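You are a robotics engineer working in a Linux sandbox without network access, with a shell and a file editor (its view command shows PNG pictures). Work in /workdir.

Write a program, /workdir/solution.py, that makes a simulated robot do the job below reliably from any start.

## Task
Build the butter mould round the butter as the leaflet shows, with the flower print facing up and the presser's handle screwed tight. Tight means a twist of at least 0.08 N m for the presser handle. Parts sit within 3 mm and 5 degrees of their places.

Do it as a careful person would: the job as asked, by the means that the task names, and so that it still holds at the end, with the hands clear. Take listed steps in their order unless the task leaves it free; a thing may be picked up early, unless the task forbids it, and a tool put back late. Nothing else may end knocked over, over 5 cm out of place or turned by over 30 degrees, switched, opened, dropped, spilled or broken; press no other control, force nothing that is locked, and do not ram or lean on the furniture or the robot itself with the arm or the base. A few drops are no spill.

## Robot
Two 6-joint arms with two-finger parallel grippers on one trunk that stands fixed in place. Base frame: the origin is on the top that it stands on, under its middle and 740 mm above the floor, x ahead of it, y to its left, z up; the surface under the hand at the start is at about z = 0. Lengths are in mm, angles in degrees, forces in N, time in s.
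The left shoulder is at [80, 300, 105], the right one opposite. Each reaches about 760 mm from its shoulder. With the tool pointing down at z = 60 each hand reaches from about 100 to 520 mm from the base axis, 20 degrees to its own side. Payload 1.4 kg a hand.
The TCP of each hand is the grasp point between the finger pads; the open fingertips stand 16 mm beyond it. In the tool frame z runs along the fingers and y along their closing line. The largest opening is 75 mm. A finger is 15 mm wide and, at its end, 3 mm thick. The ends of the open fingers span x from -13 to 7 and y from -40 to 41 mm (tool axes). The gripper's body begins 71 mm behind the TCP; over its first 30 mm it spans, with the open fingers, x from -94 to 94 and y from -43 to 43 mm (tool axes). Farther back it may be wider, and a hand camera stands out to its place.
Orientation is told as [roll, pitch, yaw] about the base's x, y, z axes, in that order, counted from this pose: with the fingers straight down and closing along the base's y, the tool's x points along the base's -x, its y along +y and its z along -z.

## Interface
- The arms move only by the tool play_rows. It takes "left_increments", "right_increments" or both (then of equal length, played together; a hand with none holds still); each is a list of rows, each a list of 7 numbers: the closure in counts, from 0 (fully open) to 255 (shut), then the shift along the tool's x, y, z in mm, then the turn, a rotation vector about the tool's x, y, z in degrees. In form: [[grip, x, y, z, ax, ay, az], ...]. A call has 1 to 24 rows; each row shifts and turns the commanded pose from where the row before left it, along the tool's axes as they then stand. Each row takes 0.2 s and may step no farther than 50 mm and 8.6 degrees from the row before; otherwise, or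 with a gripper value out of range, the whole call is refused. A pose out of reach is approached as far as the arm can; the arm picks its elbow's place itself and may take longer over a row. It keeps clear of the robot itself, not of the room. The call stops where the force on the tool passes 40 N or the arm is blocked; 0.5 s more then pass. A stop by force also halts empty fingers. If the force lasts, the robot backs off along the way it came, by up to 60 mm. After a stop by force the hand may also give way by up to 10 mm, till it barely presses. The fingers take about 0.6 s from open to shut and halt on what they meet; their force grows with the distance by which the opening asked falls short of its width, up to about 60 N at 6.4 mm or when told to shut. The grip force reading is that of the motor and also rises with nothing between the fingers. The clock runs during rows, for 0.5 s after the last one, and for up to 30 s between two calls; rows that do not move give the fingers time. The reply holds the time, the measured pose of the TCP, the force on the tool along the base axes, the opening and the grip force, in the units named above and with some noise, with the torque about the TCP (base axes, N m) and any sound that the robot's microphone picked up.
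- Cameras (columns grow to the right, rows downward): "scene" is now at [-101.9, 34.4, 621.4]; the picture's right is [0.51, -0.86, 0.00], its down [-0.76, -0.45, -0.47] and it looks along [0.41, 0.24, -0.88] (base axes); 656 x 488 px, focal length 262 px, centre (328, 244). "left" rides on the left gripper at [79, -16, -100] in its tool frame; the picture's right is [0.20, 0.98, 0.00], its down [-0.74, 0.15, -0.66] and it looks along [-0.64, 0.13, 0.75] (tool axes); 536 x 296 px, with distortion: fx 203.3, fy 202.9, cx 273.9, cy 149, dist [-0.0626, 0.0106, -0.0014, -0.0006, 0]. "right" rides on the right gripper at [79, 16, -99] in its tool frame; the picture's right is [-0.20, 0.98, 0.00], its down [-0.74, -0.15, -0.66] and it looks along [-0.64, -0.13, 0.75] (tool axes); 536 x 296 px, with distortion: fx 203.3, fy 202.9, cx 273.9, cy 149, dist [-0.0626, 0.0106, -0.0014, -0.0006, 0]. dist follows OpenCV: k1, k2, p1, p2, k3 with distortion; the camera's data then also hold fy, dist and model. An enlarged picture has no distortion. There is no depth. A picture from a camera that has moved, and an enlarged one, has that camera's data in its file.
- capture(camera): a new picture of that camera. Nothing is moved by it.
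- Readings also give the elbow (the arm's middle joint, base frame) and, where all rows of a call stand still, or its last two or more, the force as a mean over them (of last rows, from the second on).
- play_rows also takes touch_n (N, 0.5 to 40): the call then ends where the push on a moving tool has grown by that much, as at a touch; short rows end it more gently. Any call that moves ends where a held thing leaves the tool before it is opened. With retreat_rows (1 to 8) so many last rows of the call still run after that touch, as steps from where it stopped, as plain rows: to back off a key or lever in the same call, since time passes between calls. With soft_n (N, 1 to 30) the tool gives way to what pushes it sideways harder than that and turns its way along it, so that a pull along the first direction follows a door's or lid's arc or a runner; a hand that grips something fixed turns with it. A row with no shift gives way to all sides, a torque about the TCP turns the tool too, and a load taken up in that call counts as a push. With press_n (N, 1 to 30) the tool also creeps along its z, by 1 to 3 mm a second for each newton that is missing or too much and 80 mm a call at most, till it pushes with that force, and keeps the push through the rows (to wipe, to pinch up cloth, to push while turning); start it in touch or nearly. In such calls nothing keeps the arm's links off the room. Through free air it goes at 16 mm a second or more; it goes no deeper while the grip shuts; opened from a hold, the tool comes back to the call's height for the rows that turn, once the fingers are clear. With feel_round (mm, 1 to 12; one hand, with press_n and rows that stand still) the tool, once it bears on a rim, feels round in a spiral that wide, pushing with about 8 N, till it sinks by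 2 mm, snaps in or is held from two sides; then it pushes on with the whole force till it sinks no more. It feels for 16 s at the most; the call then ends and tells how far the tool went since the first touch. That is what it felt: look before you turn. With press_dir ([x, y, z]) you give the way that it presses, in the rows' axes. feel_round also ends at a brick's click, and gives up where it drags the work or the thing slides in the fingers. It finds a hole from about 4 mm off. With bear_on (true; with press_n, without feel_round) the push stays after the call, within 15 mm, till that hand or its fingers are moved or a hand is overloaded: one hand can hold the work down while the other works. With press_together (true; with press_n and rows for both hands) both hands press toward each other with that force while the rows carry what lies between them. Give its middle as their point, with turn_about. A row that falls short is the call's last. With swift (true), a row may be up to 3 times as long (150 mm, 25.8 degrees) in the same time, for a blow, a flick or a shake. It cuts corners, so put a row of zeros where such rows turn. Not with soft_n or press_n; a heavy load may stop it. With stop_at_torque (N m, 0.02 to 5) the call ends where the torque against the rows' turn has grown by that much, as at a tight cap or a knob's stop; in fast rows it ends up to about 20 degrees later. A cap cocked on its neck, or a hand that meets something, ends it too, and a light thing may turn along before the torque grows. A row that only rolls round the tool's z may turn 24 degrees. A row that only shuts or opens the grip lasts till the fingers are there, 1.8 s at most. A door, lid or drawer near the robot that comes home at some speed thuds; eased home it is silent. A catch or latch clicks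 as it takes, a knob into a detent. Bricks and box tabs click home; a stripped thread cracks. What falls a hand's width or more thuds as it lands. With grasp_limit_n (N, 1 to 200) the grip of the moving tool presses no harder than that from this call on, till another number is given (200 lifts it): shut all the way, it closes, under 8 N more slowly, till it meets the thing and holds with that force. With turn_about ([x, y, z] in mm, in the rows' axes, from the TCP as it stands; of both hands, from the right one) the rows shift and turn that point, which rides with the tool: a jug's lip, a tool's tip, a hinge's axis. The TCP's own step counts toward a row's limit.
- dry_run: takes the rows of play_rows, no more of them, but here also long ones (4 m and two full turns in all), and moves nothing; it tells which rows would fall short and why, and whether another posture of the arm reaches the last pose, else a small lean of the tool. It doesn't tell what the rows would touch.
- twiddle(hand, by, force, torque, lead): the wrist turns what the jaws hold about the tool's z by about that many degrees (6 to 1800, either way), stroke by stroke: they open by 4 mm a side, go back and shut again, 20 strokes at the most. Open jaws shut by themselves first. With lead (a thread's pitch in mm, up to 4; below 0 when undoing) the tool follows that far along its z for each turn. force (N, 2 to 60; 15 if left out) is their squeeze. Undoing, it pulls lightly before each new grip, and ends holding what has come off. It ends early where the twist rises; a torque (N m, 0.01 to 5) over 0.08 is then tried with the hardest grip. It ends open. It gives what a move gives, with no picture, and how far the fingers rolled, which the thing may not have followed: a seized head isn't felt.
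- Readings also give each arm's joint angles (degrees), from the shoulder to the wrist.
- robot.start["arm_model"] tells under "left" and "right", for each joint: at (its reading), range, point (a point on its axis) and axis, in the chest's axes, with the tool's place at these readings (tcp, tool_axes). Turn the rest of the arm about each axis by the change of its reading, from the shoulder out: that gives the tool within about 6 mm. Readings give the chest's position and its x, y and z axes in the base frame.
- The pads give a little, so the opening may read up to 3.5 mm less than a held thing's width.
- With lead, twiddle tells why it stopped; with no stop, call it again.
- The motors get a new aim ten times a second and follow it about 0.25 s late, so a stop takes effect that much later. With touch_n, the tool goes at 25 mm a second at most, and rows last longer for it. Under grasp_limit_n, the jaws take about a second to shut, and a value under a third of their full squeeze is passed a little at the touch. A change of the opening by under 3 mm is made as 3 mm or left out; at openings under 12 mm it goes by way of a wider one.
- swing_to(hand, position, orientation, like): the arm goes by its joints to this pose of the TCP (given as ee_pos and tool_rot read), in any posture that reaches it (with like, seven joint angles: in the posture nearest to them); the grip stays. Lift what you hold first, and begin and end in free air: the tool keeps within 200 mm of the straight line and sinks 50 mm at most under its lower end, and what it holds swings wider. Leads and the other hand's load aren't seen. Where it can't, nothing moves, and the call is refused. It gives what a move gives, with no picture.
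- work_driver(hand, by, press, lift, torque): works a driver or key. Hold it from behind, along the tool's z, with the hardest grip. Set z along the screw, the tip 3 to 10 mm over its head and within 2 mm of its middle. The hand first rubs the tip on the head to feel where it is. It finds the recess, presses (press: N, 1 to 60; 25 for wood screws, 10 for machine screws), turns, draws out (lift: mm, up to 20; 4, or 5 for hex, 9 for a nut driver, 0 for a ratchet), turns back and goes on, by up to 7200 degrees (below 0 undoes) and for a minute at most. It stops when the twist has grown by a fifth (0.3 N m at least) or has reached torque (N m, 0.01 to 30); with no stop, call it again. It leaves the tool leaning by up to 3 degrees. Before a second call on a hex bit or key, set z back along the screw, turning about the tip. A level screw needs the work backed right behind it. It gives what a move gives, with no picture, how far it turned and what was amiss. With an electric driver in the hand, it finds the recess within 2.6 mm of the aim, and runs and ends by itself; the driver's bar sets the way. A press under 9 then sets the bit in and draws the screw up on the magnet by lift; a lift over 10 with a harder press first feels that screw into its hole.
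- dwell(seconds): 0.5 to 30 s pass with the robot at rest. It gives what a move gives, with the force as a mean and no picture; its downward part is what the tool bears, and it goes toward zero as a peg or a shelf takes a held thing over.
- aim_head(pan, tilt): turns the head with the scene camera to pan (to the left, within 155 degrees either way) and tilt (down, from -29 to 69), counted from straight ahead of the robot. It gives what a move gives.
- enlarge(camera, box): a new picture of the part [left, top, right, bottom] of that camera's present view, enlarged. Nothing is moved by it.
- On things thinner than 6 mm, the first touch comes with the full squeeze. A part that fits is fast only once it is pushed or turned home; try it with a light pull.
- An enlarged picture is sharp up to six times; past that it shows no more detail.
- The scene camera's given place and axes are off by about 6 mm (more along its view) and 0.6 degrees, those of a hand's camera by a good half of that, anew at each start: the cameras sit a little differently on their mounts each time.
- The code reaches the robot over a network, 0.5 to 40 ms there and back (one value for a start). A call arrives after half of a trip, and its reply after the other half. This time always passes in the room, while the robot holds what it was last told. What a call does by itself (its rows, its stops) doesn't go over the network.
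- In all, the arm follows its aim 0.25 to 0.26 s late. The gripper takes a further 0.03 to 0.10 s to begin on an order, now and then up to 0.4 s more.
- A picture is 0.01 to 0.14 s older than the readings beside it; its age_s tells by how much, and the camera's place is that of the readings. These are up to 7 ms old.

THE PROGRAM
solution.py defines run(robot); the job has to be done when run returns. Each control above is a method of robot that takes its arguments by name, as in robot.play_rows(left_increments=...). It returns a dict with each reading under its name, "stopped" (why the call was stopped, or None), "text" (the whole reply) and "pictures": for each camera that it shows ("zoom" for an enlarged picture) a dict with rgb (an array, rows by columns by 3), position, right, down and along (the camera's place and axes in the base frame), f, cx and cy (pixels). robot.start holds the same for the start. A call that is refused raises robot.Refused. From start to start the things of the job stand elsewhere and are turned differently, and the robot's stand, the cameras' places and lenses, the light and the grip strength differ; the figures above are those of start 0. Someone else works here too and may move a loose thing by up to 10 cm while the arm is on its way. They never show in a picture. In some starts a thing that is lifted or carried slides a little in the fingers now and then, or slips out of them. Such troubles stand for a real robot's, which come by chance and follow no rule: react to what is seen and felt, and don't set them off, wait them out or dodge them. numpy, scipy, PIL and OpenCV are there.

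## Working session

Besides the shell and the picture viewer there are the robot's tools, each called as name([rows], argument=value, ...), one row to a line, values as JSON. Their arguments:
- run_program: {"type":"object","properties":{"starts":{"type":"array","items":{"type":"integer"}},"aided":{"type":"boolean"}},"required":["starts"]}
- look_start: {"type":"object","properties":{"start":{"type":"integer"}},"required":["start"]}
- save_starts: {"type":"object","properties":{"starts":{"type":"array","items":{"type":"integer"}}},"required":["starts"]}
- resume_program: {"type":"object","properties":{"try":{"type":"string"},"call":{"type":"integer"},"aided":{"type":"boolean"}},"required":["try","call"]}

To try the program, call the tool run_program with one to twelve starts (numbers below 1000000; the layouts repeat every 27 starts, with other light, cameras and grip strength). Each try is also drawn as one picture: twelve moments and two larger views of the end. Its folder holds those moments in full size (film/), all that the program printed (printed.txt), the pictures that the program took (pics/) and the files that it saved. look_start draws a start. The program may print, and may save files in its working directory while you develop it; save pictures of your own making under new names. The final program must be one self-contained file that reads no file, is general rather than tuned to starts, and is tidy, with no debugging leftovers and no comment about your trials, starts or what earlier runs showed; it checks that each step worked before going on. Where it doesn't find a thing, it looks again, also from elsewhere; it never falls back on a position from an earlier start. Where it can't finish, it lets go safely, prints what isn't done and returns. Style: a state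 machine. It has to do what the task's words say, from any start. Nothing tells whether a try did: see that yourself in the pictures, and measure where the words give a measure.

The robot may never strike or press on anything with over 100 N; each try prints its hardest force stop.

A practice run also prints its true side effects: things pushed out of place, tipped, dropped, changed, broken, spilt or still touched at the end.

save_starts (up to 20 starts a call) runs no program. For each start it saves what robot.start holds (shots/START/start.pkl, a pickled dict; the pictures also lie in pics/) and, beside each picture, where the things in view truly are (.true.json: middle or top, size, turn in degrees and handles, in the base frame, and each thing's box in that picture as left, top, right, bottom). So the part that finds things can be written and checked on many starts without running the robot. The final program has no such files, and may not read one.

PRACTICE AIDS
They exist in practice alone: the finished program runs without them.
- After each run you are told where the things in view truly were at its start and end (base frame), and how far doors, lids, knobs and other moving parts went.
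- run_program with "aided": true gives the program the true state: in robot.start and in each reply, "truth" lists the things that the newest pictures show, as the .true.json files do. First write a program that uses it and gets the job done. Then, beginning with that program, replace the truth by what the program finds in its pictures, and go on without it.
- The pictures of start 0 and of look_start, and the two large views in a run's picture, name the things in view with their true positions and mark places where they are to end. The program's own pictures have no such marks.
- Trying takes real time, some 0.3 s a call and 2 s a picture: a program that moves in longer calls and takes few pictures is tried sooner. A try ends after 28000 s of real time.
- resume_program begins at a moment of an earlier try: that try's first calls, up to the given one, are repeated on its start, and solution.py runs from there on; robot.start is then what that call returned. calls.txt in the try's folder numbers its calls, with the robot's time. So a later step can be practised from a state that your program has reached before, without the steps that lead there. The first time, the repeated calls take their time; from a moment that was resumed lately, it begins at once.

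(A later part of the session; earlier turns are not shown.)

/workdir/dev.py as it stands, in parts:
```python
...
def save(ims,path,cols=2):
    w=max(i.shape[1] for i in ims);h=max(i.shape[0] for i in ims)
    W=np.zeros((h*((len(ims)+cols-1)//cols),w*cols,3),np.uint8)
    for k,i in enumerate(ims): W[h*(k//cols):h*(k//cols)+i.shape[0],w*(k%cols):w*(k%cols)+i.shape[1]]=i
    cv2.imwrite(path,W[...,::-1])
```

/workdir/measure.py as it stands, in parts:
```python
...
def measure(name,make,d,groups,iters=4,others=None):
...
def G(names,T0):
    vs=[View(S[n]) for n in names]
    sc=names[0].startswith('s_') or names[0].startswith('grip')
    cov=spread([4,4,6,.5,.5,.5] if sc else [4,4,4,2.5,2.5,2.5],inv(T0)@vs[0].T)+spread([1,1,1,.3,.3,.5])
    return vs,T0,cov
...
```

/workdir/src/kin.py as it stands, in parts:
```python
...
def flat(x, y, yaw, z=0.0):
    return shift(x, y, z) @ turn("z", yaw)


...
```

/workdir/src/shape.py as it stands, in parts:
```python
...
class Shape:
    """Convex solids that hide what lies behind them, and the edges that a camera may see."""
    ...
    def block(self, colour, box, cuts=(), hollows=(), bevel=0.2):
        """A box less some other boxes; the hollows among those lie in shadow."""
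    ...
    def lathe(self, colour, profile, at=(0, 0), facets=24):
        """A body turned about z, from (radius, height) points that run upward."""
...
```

View /workdir/runs/009_start9/film.png

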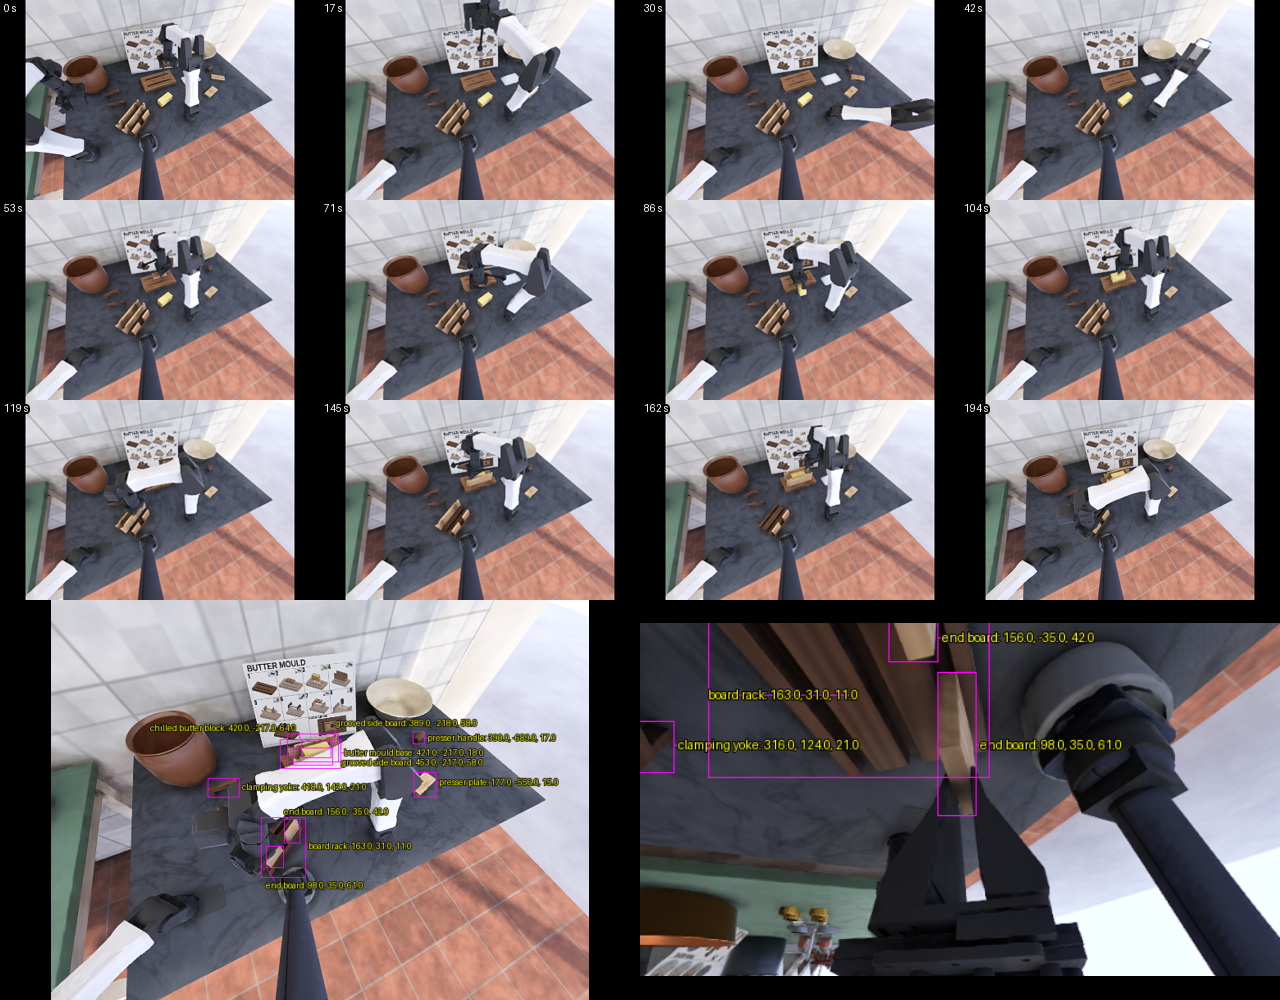

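```bash
cd /workdir && ls runs/009_start9/ov | tr '\n' ' '; ls runs/009_start9/pics | tr '\n' ' ' | cut -c1-1500; cat ov.py; cat measure.py; cat dev.py
```

```text
0003.jpg 0005.jpg 0010.jpg 0012.jpg 0028.jpg 0030.jpg 0031.jpg 0037.jpg 0039.jpg 0040.jpg 0042.jpg 0043.jpg 0045.jpg 0046.jpg 0049.jpg 0050.jpg 0054.jpg 0055.jpg 0059.jpg 0061.jpg 0062.jpg 0069.jpg 0071.jpg 0072.jpg 0074.jpg 0075.jpg 0077.jpg 0078.jpg 0080.jpg 0081.jpg 0085.jpg 0086.jpg 0090.jpg 0092.jpg 0093.jpg 0101.jpg 0103.jpg 0104.jpg 0106.jpg 0107.jpg 0109.jpg 0110.jpg 0113.jpg 0114.jpg 0118.jpg 0119.jpg 0122.jpg 0124.jpg 0125.jpg 0131.jpg 0133.jpg 0134.jpg 0136.jpg 0137.jpg 0139.jpg 0140.jpg 0145.jpg 0146.jpg 0150.jpg 0151.jpg 0155.jpg 0157.jpg 0158.jpg 000_left.json 000_left.png 000_right.json 000_right.png 000_scene.json 000_scene.png 003_left.json 003_left.png 006_left.json 006_left.png 013_right.json 013_right.png 015_right.json 015_right.png 022_scene.json 022_scene.png 023_zoom.json 023_zoom.png 024_zoom.json 024_zoom.png 025_zoom.json 025_zoom.png 026_zoom.json 026_zoom.png 027_zoom.json 027_zoom.png 028_zoom.json 028_zoom.png 029_zoom.json 029_zoom.png 030_zoom.json 030_zoom.png 034_right.json 034_right.png 037_right.json 037_right.png 038_zoom.json 038_zoom.png 046_right.json 046_right.png 048_right.json 048_right.png 049_zoom.json 049_zoom.png 051_right.json 051_right.png 052_zoom.json 052_zoom.png 054_right.json 054_right.png 055_zoom.json 055_zoom.png 059_right.json 059_right.png 060_zoom.json 060_zoom.png 064_right.json 064_right.png 065_zoom.json 065_zoom.png 071_right.json 071_right.png 073_right.json 073_right.png 074_zoom.json 074_zoom.png 083_right.json 083_right.png 086_right.json 086_right.png 087_zoom.json 087_zoom.png 089_right.json 089_right.png 090_zoom.json 090_zoom.png 092_right.json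 092_right.png 093_zoom.json 093_zoom.png 095_right.json 095_right.png 096_zoom.json 096_zoom.png 101_right.json 101_right.png 102_zoom.json 102_zoom.png 108_right.json 108_right.png 110_right.json 110_right.png 111_zoom.json 111_zoom.png 121_right.json 121_right.png 123_right.json 123_right.png 124_zoom.json 124_zoom.png 126_right.json 126_right.png 127_zoom.json 127_zoom.png 129_right.json 129_right.png 130_zoom.json 1
import sys,glob
from PIL import Image
# ov.py RUN COLS call numbers... -> tmp/a.png
fs=[f'{glob.glob("runs/"+sys.argv[1]+"*")[0]}/ov/{int(n):04d}.jpg' for n in sys.argv[3:]]; cols=int(sys.argv[2])
ims=[Image.open(f) for f in fs]; w=min(804,1500//cols); h=w*444//804
W=Image.new('RGB',(w*cols,h*((len(ims)+cols-1)//cols)))
for k,i in enumerate(ims): i.thumbnail((w,h),Image.LANCZOS); W.paste(i,(w*(k%cols),h*(k//cols)))
W.save('tmp/a.png')
exec(open('dev.py').read())
S=pickle.load(open('runs/006_start3/shots.pkl','rb'))
def base(d):
    s=Shape().block('base',(-130,130,-70,70,0,d['H']),hollows=[(-d['sl'],d['sl'],y-d['sw']/2,y+d['sw']/2,d['H']-d['sd'],d['H']) for y in(-d['sy'],d['sy'])],bevel=0.1)
    for x in (-d['px'],d['px']): s.lathe('brass',[(d['pr'],d['H']),(d['pr'],d['H']+d['ph']),(d['pt'],35)],(x,0),12)
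    return s
def side(d):
    return Shape().block('pale',(-100,100,-6,6,0,76),cuts=[(x-d['nw']/2,x+d['nw']/2,-6,6,76-d['nd'],76) for x in(-d['nx'],d['nx'])],hollows=[(x-d['gw']/2,x+d['gw']/2,-6,-6+d['gd'],0,76) for x in(-d['gx'],d['gx'])])
def end(d): return Shape().block('pale',(-d['w']/2,d['w']/2,-d['t']/2,d['t']/2,0,68))
def yoke(d): return Shape().block('dark',(-51,51,-d['t']/2,d['t']/2,0,42),cuts=[(-d['g'],d['g'],-9,9,0,d['h'])])
def plate(d):
    s=Shape().block('pale',(-54,54,-d['w']/2,d['w']/2,0,12))
    for x in (-d['hx'],d['hx']): s.marking(circle(x,0,d['hr']),12,'hollow','pale')
    return s
def presser(d): return Shape().block('pale',(-54,54,-d['w']/2,d['w']/2,0,d['H'])).lathe('brass',[(d['r'],d['H']),(d['r'],d['h']),(d['t'],29)])
def handle(d): return Shape().lathe('dark',[(d['r0'],0),(d['r1'],d['z1']),(d['r2'],d['z2']),(18,d['z3']),(d['r4'],d['z4']),(d['r5'],51)],facets=32)
def measure(name,make,d,groups,iters=4,others=None):
    # groups: list of (views,T0,cov)
    Ts=[]
    sh=make(d)
    for vs,T0,cov in groups:
        f=fit(sh,T0,cov,vs); Ts.append(f.T)
    keys=list(d); d0=dict(d)
    for it in range(iters):
        reach=[6,4,3,2.5,2.5,2.5][it]
        sh=make(d); var=[make({**d,k:d[k]+0.01}) for k in keys]
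        n=len(keys)+6*len(groups); A=np.zeros((n,n)); b=np.zeros(n)
        for k,key in enumerate(keys): A[k,k]+=1/9; b[k]+=(d0[key]-d[key])/9
        for g,(vs,T0,cov) in enumerate(groups):
            sl=slice(len(keys)+6*g,len(keys)+6*g+6); K=np.linalg.inv(cov); A[sl,sl]+=K; b[sl]-=K@untwist(inv(T0)@Ts[g])
            for v in vs:
                s=Samples(sh,Ts[g],v,Shape(),4.0)
                if not len(s.edge): continue
                off,tr=s.offsets(Ts[g],reach)
                J=np.zeros((len(off),n)); J[:,sl]=(s.motion(Ts[g])*s.normals[:,:,None]).sum(1)
                e=sh.edges[s.edge]; t=np.linalg.norm(s.points-e[:,0],axis=1)/np.linalg.norm(e[:,1]-e[:,0],axis=1)
                for k,sv in enumerate(var):
                    e2=sv.edges[s.edge]; p=e2[:,0]+(e2[:,1]-e2[:,0])*t[:,None]
                    J[:,k]=((v.project(apply(Ts[g],p))-s.pixels)*s.normals).sum(1)*100
                w=s.weight*tr/(1+(off/(reach*.5))**2)**2
                A+=J.T@(w[:,None]*J); b+=J.T@(w*off)
        x=np.linalg.solve(A,b)
        for k,key in enumerate(keys): d[key]+=x[k]
        for g in range(len(groups)): Ts[g]=Ts[g]@twist(x[len(keys)+6*g:][:6])
    sd=np.sqrt(np.diag(np.linalg.inv(A)))
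    print(name,' '.join(f'{k}={d[k]:.2f}({sd[i]:.2f})' for i,k in enumerate(keys)))
    for (vs,T0,cov),T in zip(groups,Ts):
        print('   cam err',untwist(inv(vs[0].T)@T0@inv(T)@vs[0].T),'sup %.2f'%refine(make(d),T,T0,cov,vs,Shape(),(2.5,)).support)
    return [draw(v,[(make(d),T)],k=1.5) for (vs,_,_),T in zip(groups,Ts) for v in vs]
def G(names,T0):
    vs=[View(S[n]) for n in names]
    sc=names[0].startswith('s_') or names[0].startswith('grip')
    cov=spread([4,4,6,.5,.5,.5] if sc else [4,4,4,2.5,2.5,2.5],inv(T0)@vs[0].T)+spread([1,1,1,.3,.3,.5])
    return vs,T0,cov
if __name__=='__main__':
  ims=[]
  T=flat(398,-45,-11)
  ims+=measure('base',base,dict(H=25,sl=101,sw=13.5,sd=10,sy=32.5,px=42,pr=3.6,ph=6,pt=2),[G(['s_base'],T),G(['base','base_z2','base_z4'],T),G(['base2','base2_z3'],T)],6)[::2]
  T=flat(419,175,-114,8)
  ims+=measure('side',side,dict(nx=83,nw=15.5,nd=8,gx=61,gw=12,gd=4),[G(['s_rack','s_rackA'],T),G(['rack_z2'],T),G(['s_rack','s_rackA'],flat(461,156,-114,8))],6)[:3]
  T=flat(418,333,19)
  ims+=measure('yoke',yoke,dict(t=14,g=39.5,h=26),[G(['s_yoke'],T),G(['yoke','yoke_z2'],T),G(['yoke2','yoke2_z2'],T)],6)[-1:]
  T=flat(119,-172,173)
  ims+=measure('plate',plate,dict(w=50,hx=42,hr=4.5),[G(['plate','plate_z2'],T)],6)[-1:]
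  T=flat(160,-415,62)
  ims+=measure('presser',presser,dict(w=50,H=12,r=6,h=26,t=4.5),[G(['presser','presser_z2','presser_z5'],T)],6)[-1:]
  save(ims,'tmp/a.png',2)
import pickle, json, time, glob, sys
def load(*names):
    src=''.join(open(f'/workdir/src/{n}.py').read() for n in names)
    return src
exec(load('head','kin','shape','vision','parts'))
np.set_printoptions(precision=2,suppress=True,linewidth=170)
def draw(view, items, others=None, k=2, crop=None):
    im=cv2.resize(view.rgb,None,fx=k,fy=k,interpolation=cv2.INTER_CUBIC)
    for n,(shape,T) in enumerate(items):
        o=Shape.joined([s.moved(t) for m,(s,t) in enumerate(items) if m!=n]+([others] if others else []))
        s=Samples(shape,T,view,o,5.0)
        if not len(s.edge): continue
        off,tr=s.offsets(T,2.5)
        for p,o_,t in zip(s.pixels,off,tr):
            c=(0,255,0) if abs(o_)<0.8 and t>.3 else ((0,200,255) if t>.3 else (255,0,255))
            cv2.circle(im,tuple(np.round(((p+.5)*k-.5)*16).astype(int).tolist()),16,c,-1,cv2.LINE_AA,4)
    return im
def save(ims,path,cols=2):
    w=max(i.shape[1] for i in ims);h=max(i.shape[0] for i in ims)
    W=np.zeros((h*((len(ims)+cols-1)//cols),w*cols,3),np.uint8)
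    for k,i in enumerate(ims): W[h*(k//cols):h*(k//cols)+i.shape[0],w*(k%cols):w*(k%cols)+i.shape[1]]=i
    cv2.imwrite(path,W[...,::-1])
```

```bash
cd /workdir && python3 ov.py 009 2 37 40 46 101 134 151
```

```text
(no output)
```

View /workdir/tmp/a.png

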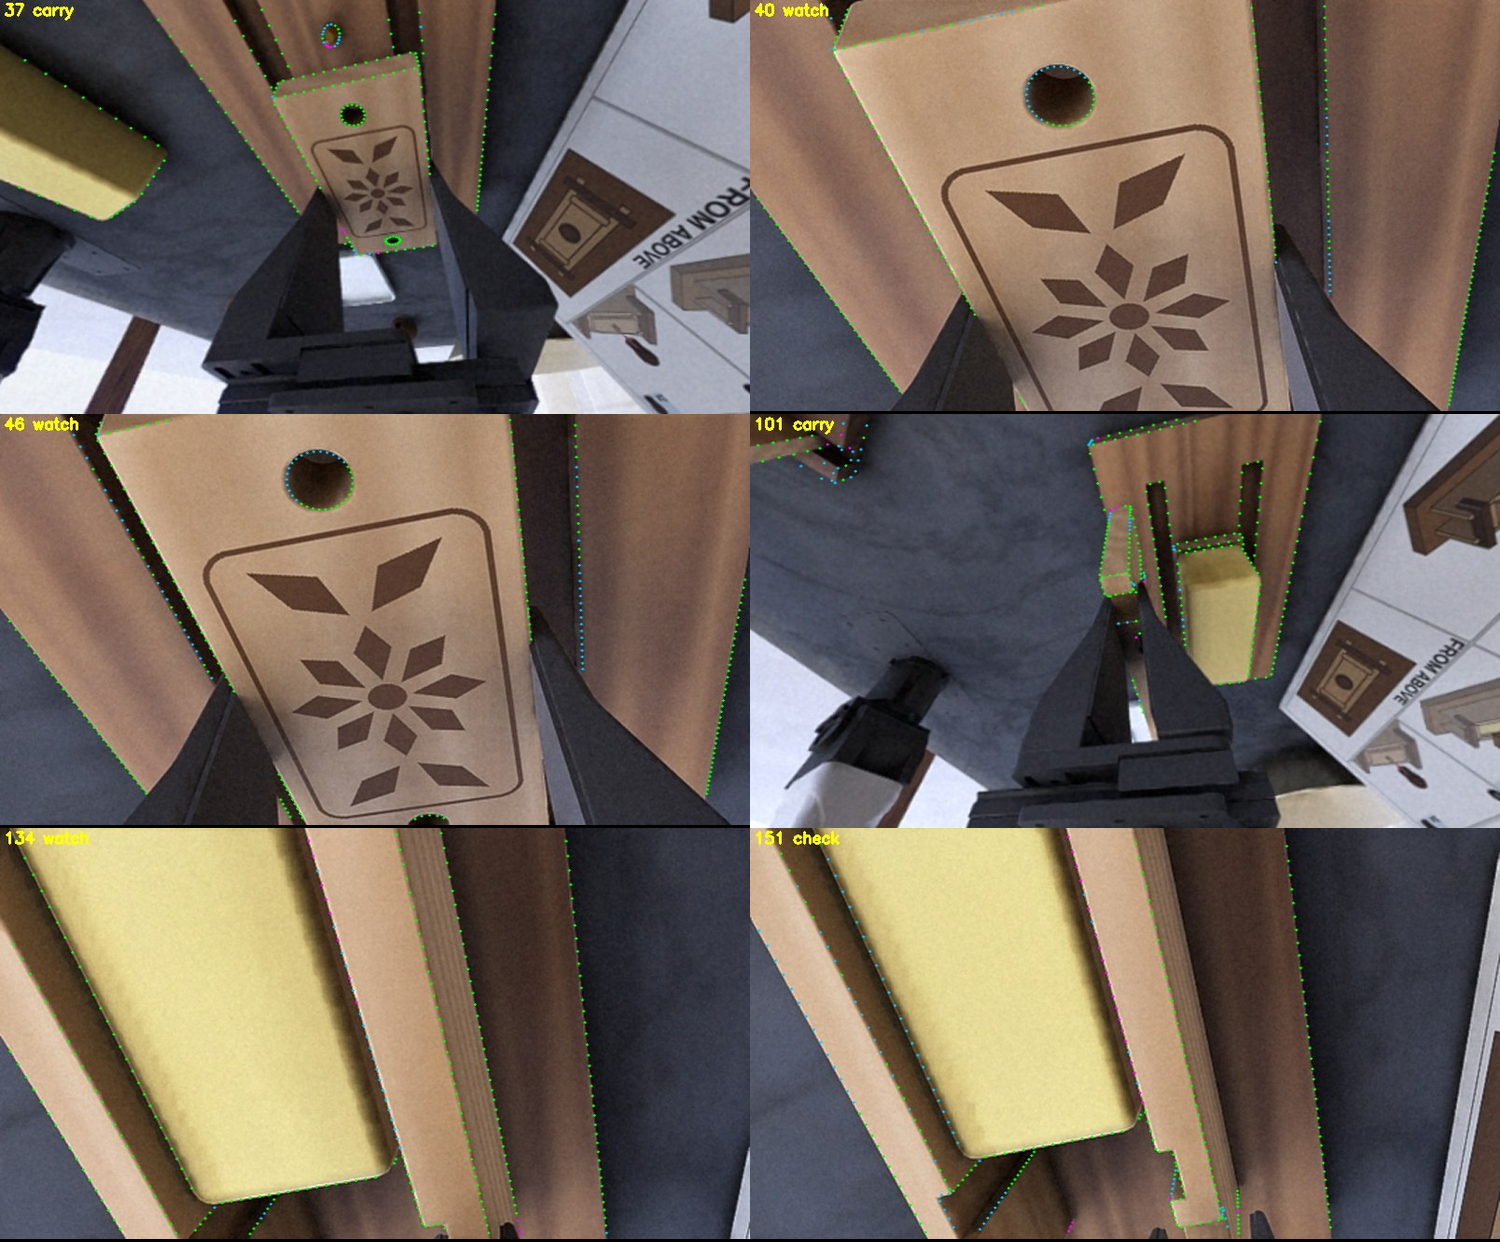

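```bash
cd /workdir && cat > tmp/m2.py <<'E'
exec(open('measure.py').read().split("if __name__")[0])
print([k for k in S if 'base' in k])
def base(d):
    s=Shape().block('base',(-130,130,-70,70,d['F'],28),hollows=[(-d['sl'],d['sl'],y-d['sw']/2,y+d['sw']/2,28-d['sd'],28) for y in(-d['sy'],d['sy'])],bevel=0.1)
    for x in (-d['px'],d['px']): s.lathe('brass',[(d['pr'],28),(d['pr'],28+d['ph']),(d['pt'],d['pz'])],(x,0),12)
    return s
T=flat(398,-45,-11)
ims=measure('base',base,dict(F=3,sl=100.5,sw=13,sd=8,sy=32,px=42,pr=3.5,ph=4,pt=2,pz=35),[G(['s_base'],T),G(['base','base_z2','base_z4'],T),G(['base2','base2_z3'],T)],6)
save([ims[0],ims[2],ims[3],ims[5]],'tmp/a.png',2)
E
python3 tmp/m2.py
```

```text
['base', 'base_z2', 'base_z4', 'base2', 'base2_z3', 's_base']
base F=2.82(0.18) sl=100.54(0.08) sw=13.04(0.02) sd=8.00(3.00) sy=31.97(0.02) px=41.97(0.06) pr=3.43(0.04) ph=5.00(0.15) pt=1.82(2.16) pz=34.75(2.15)
   cam err [ 2.83  0.   -3.77 -0.45 -0.05  0.03] sup 0.95
   cam err [ 3.06  1.8  -2.71  0.6  -0.65 -1.24] sup 0.87
   cam err [ 3.5  -2.01 -0.72 -1.21 -0.59 -1.28] sup 0.82
```

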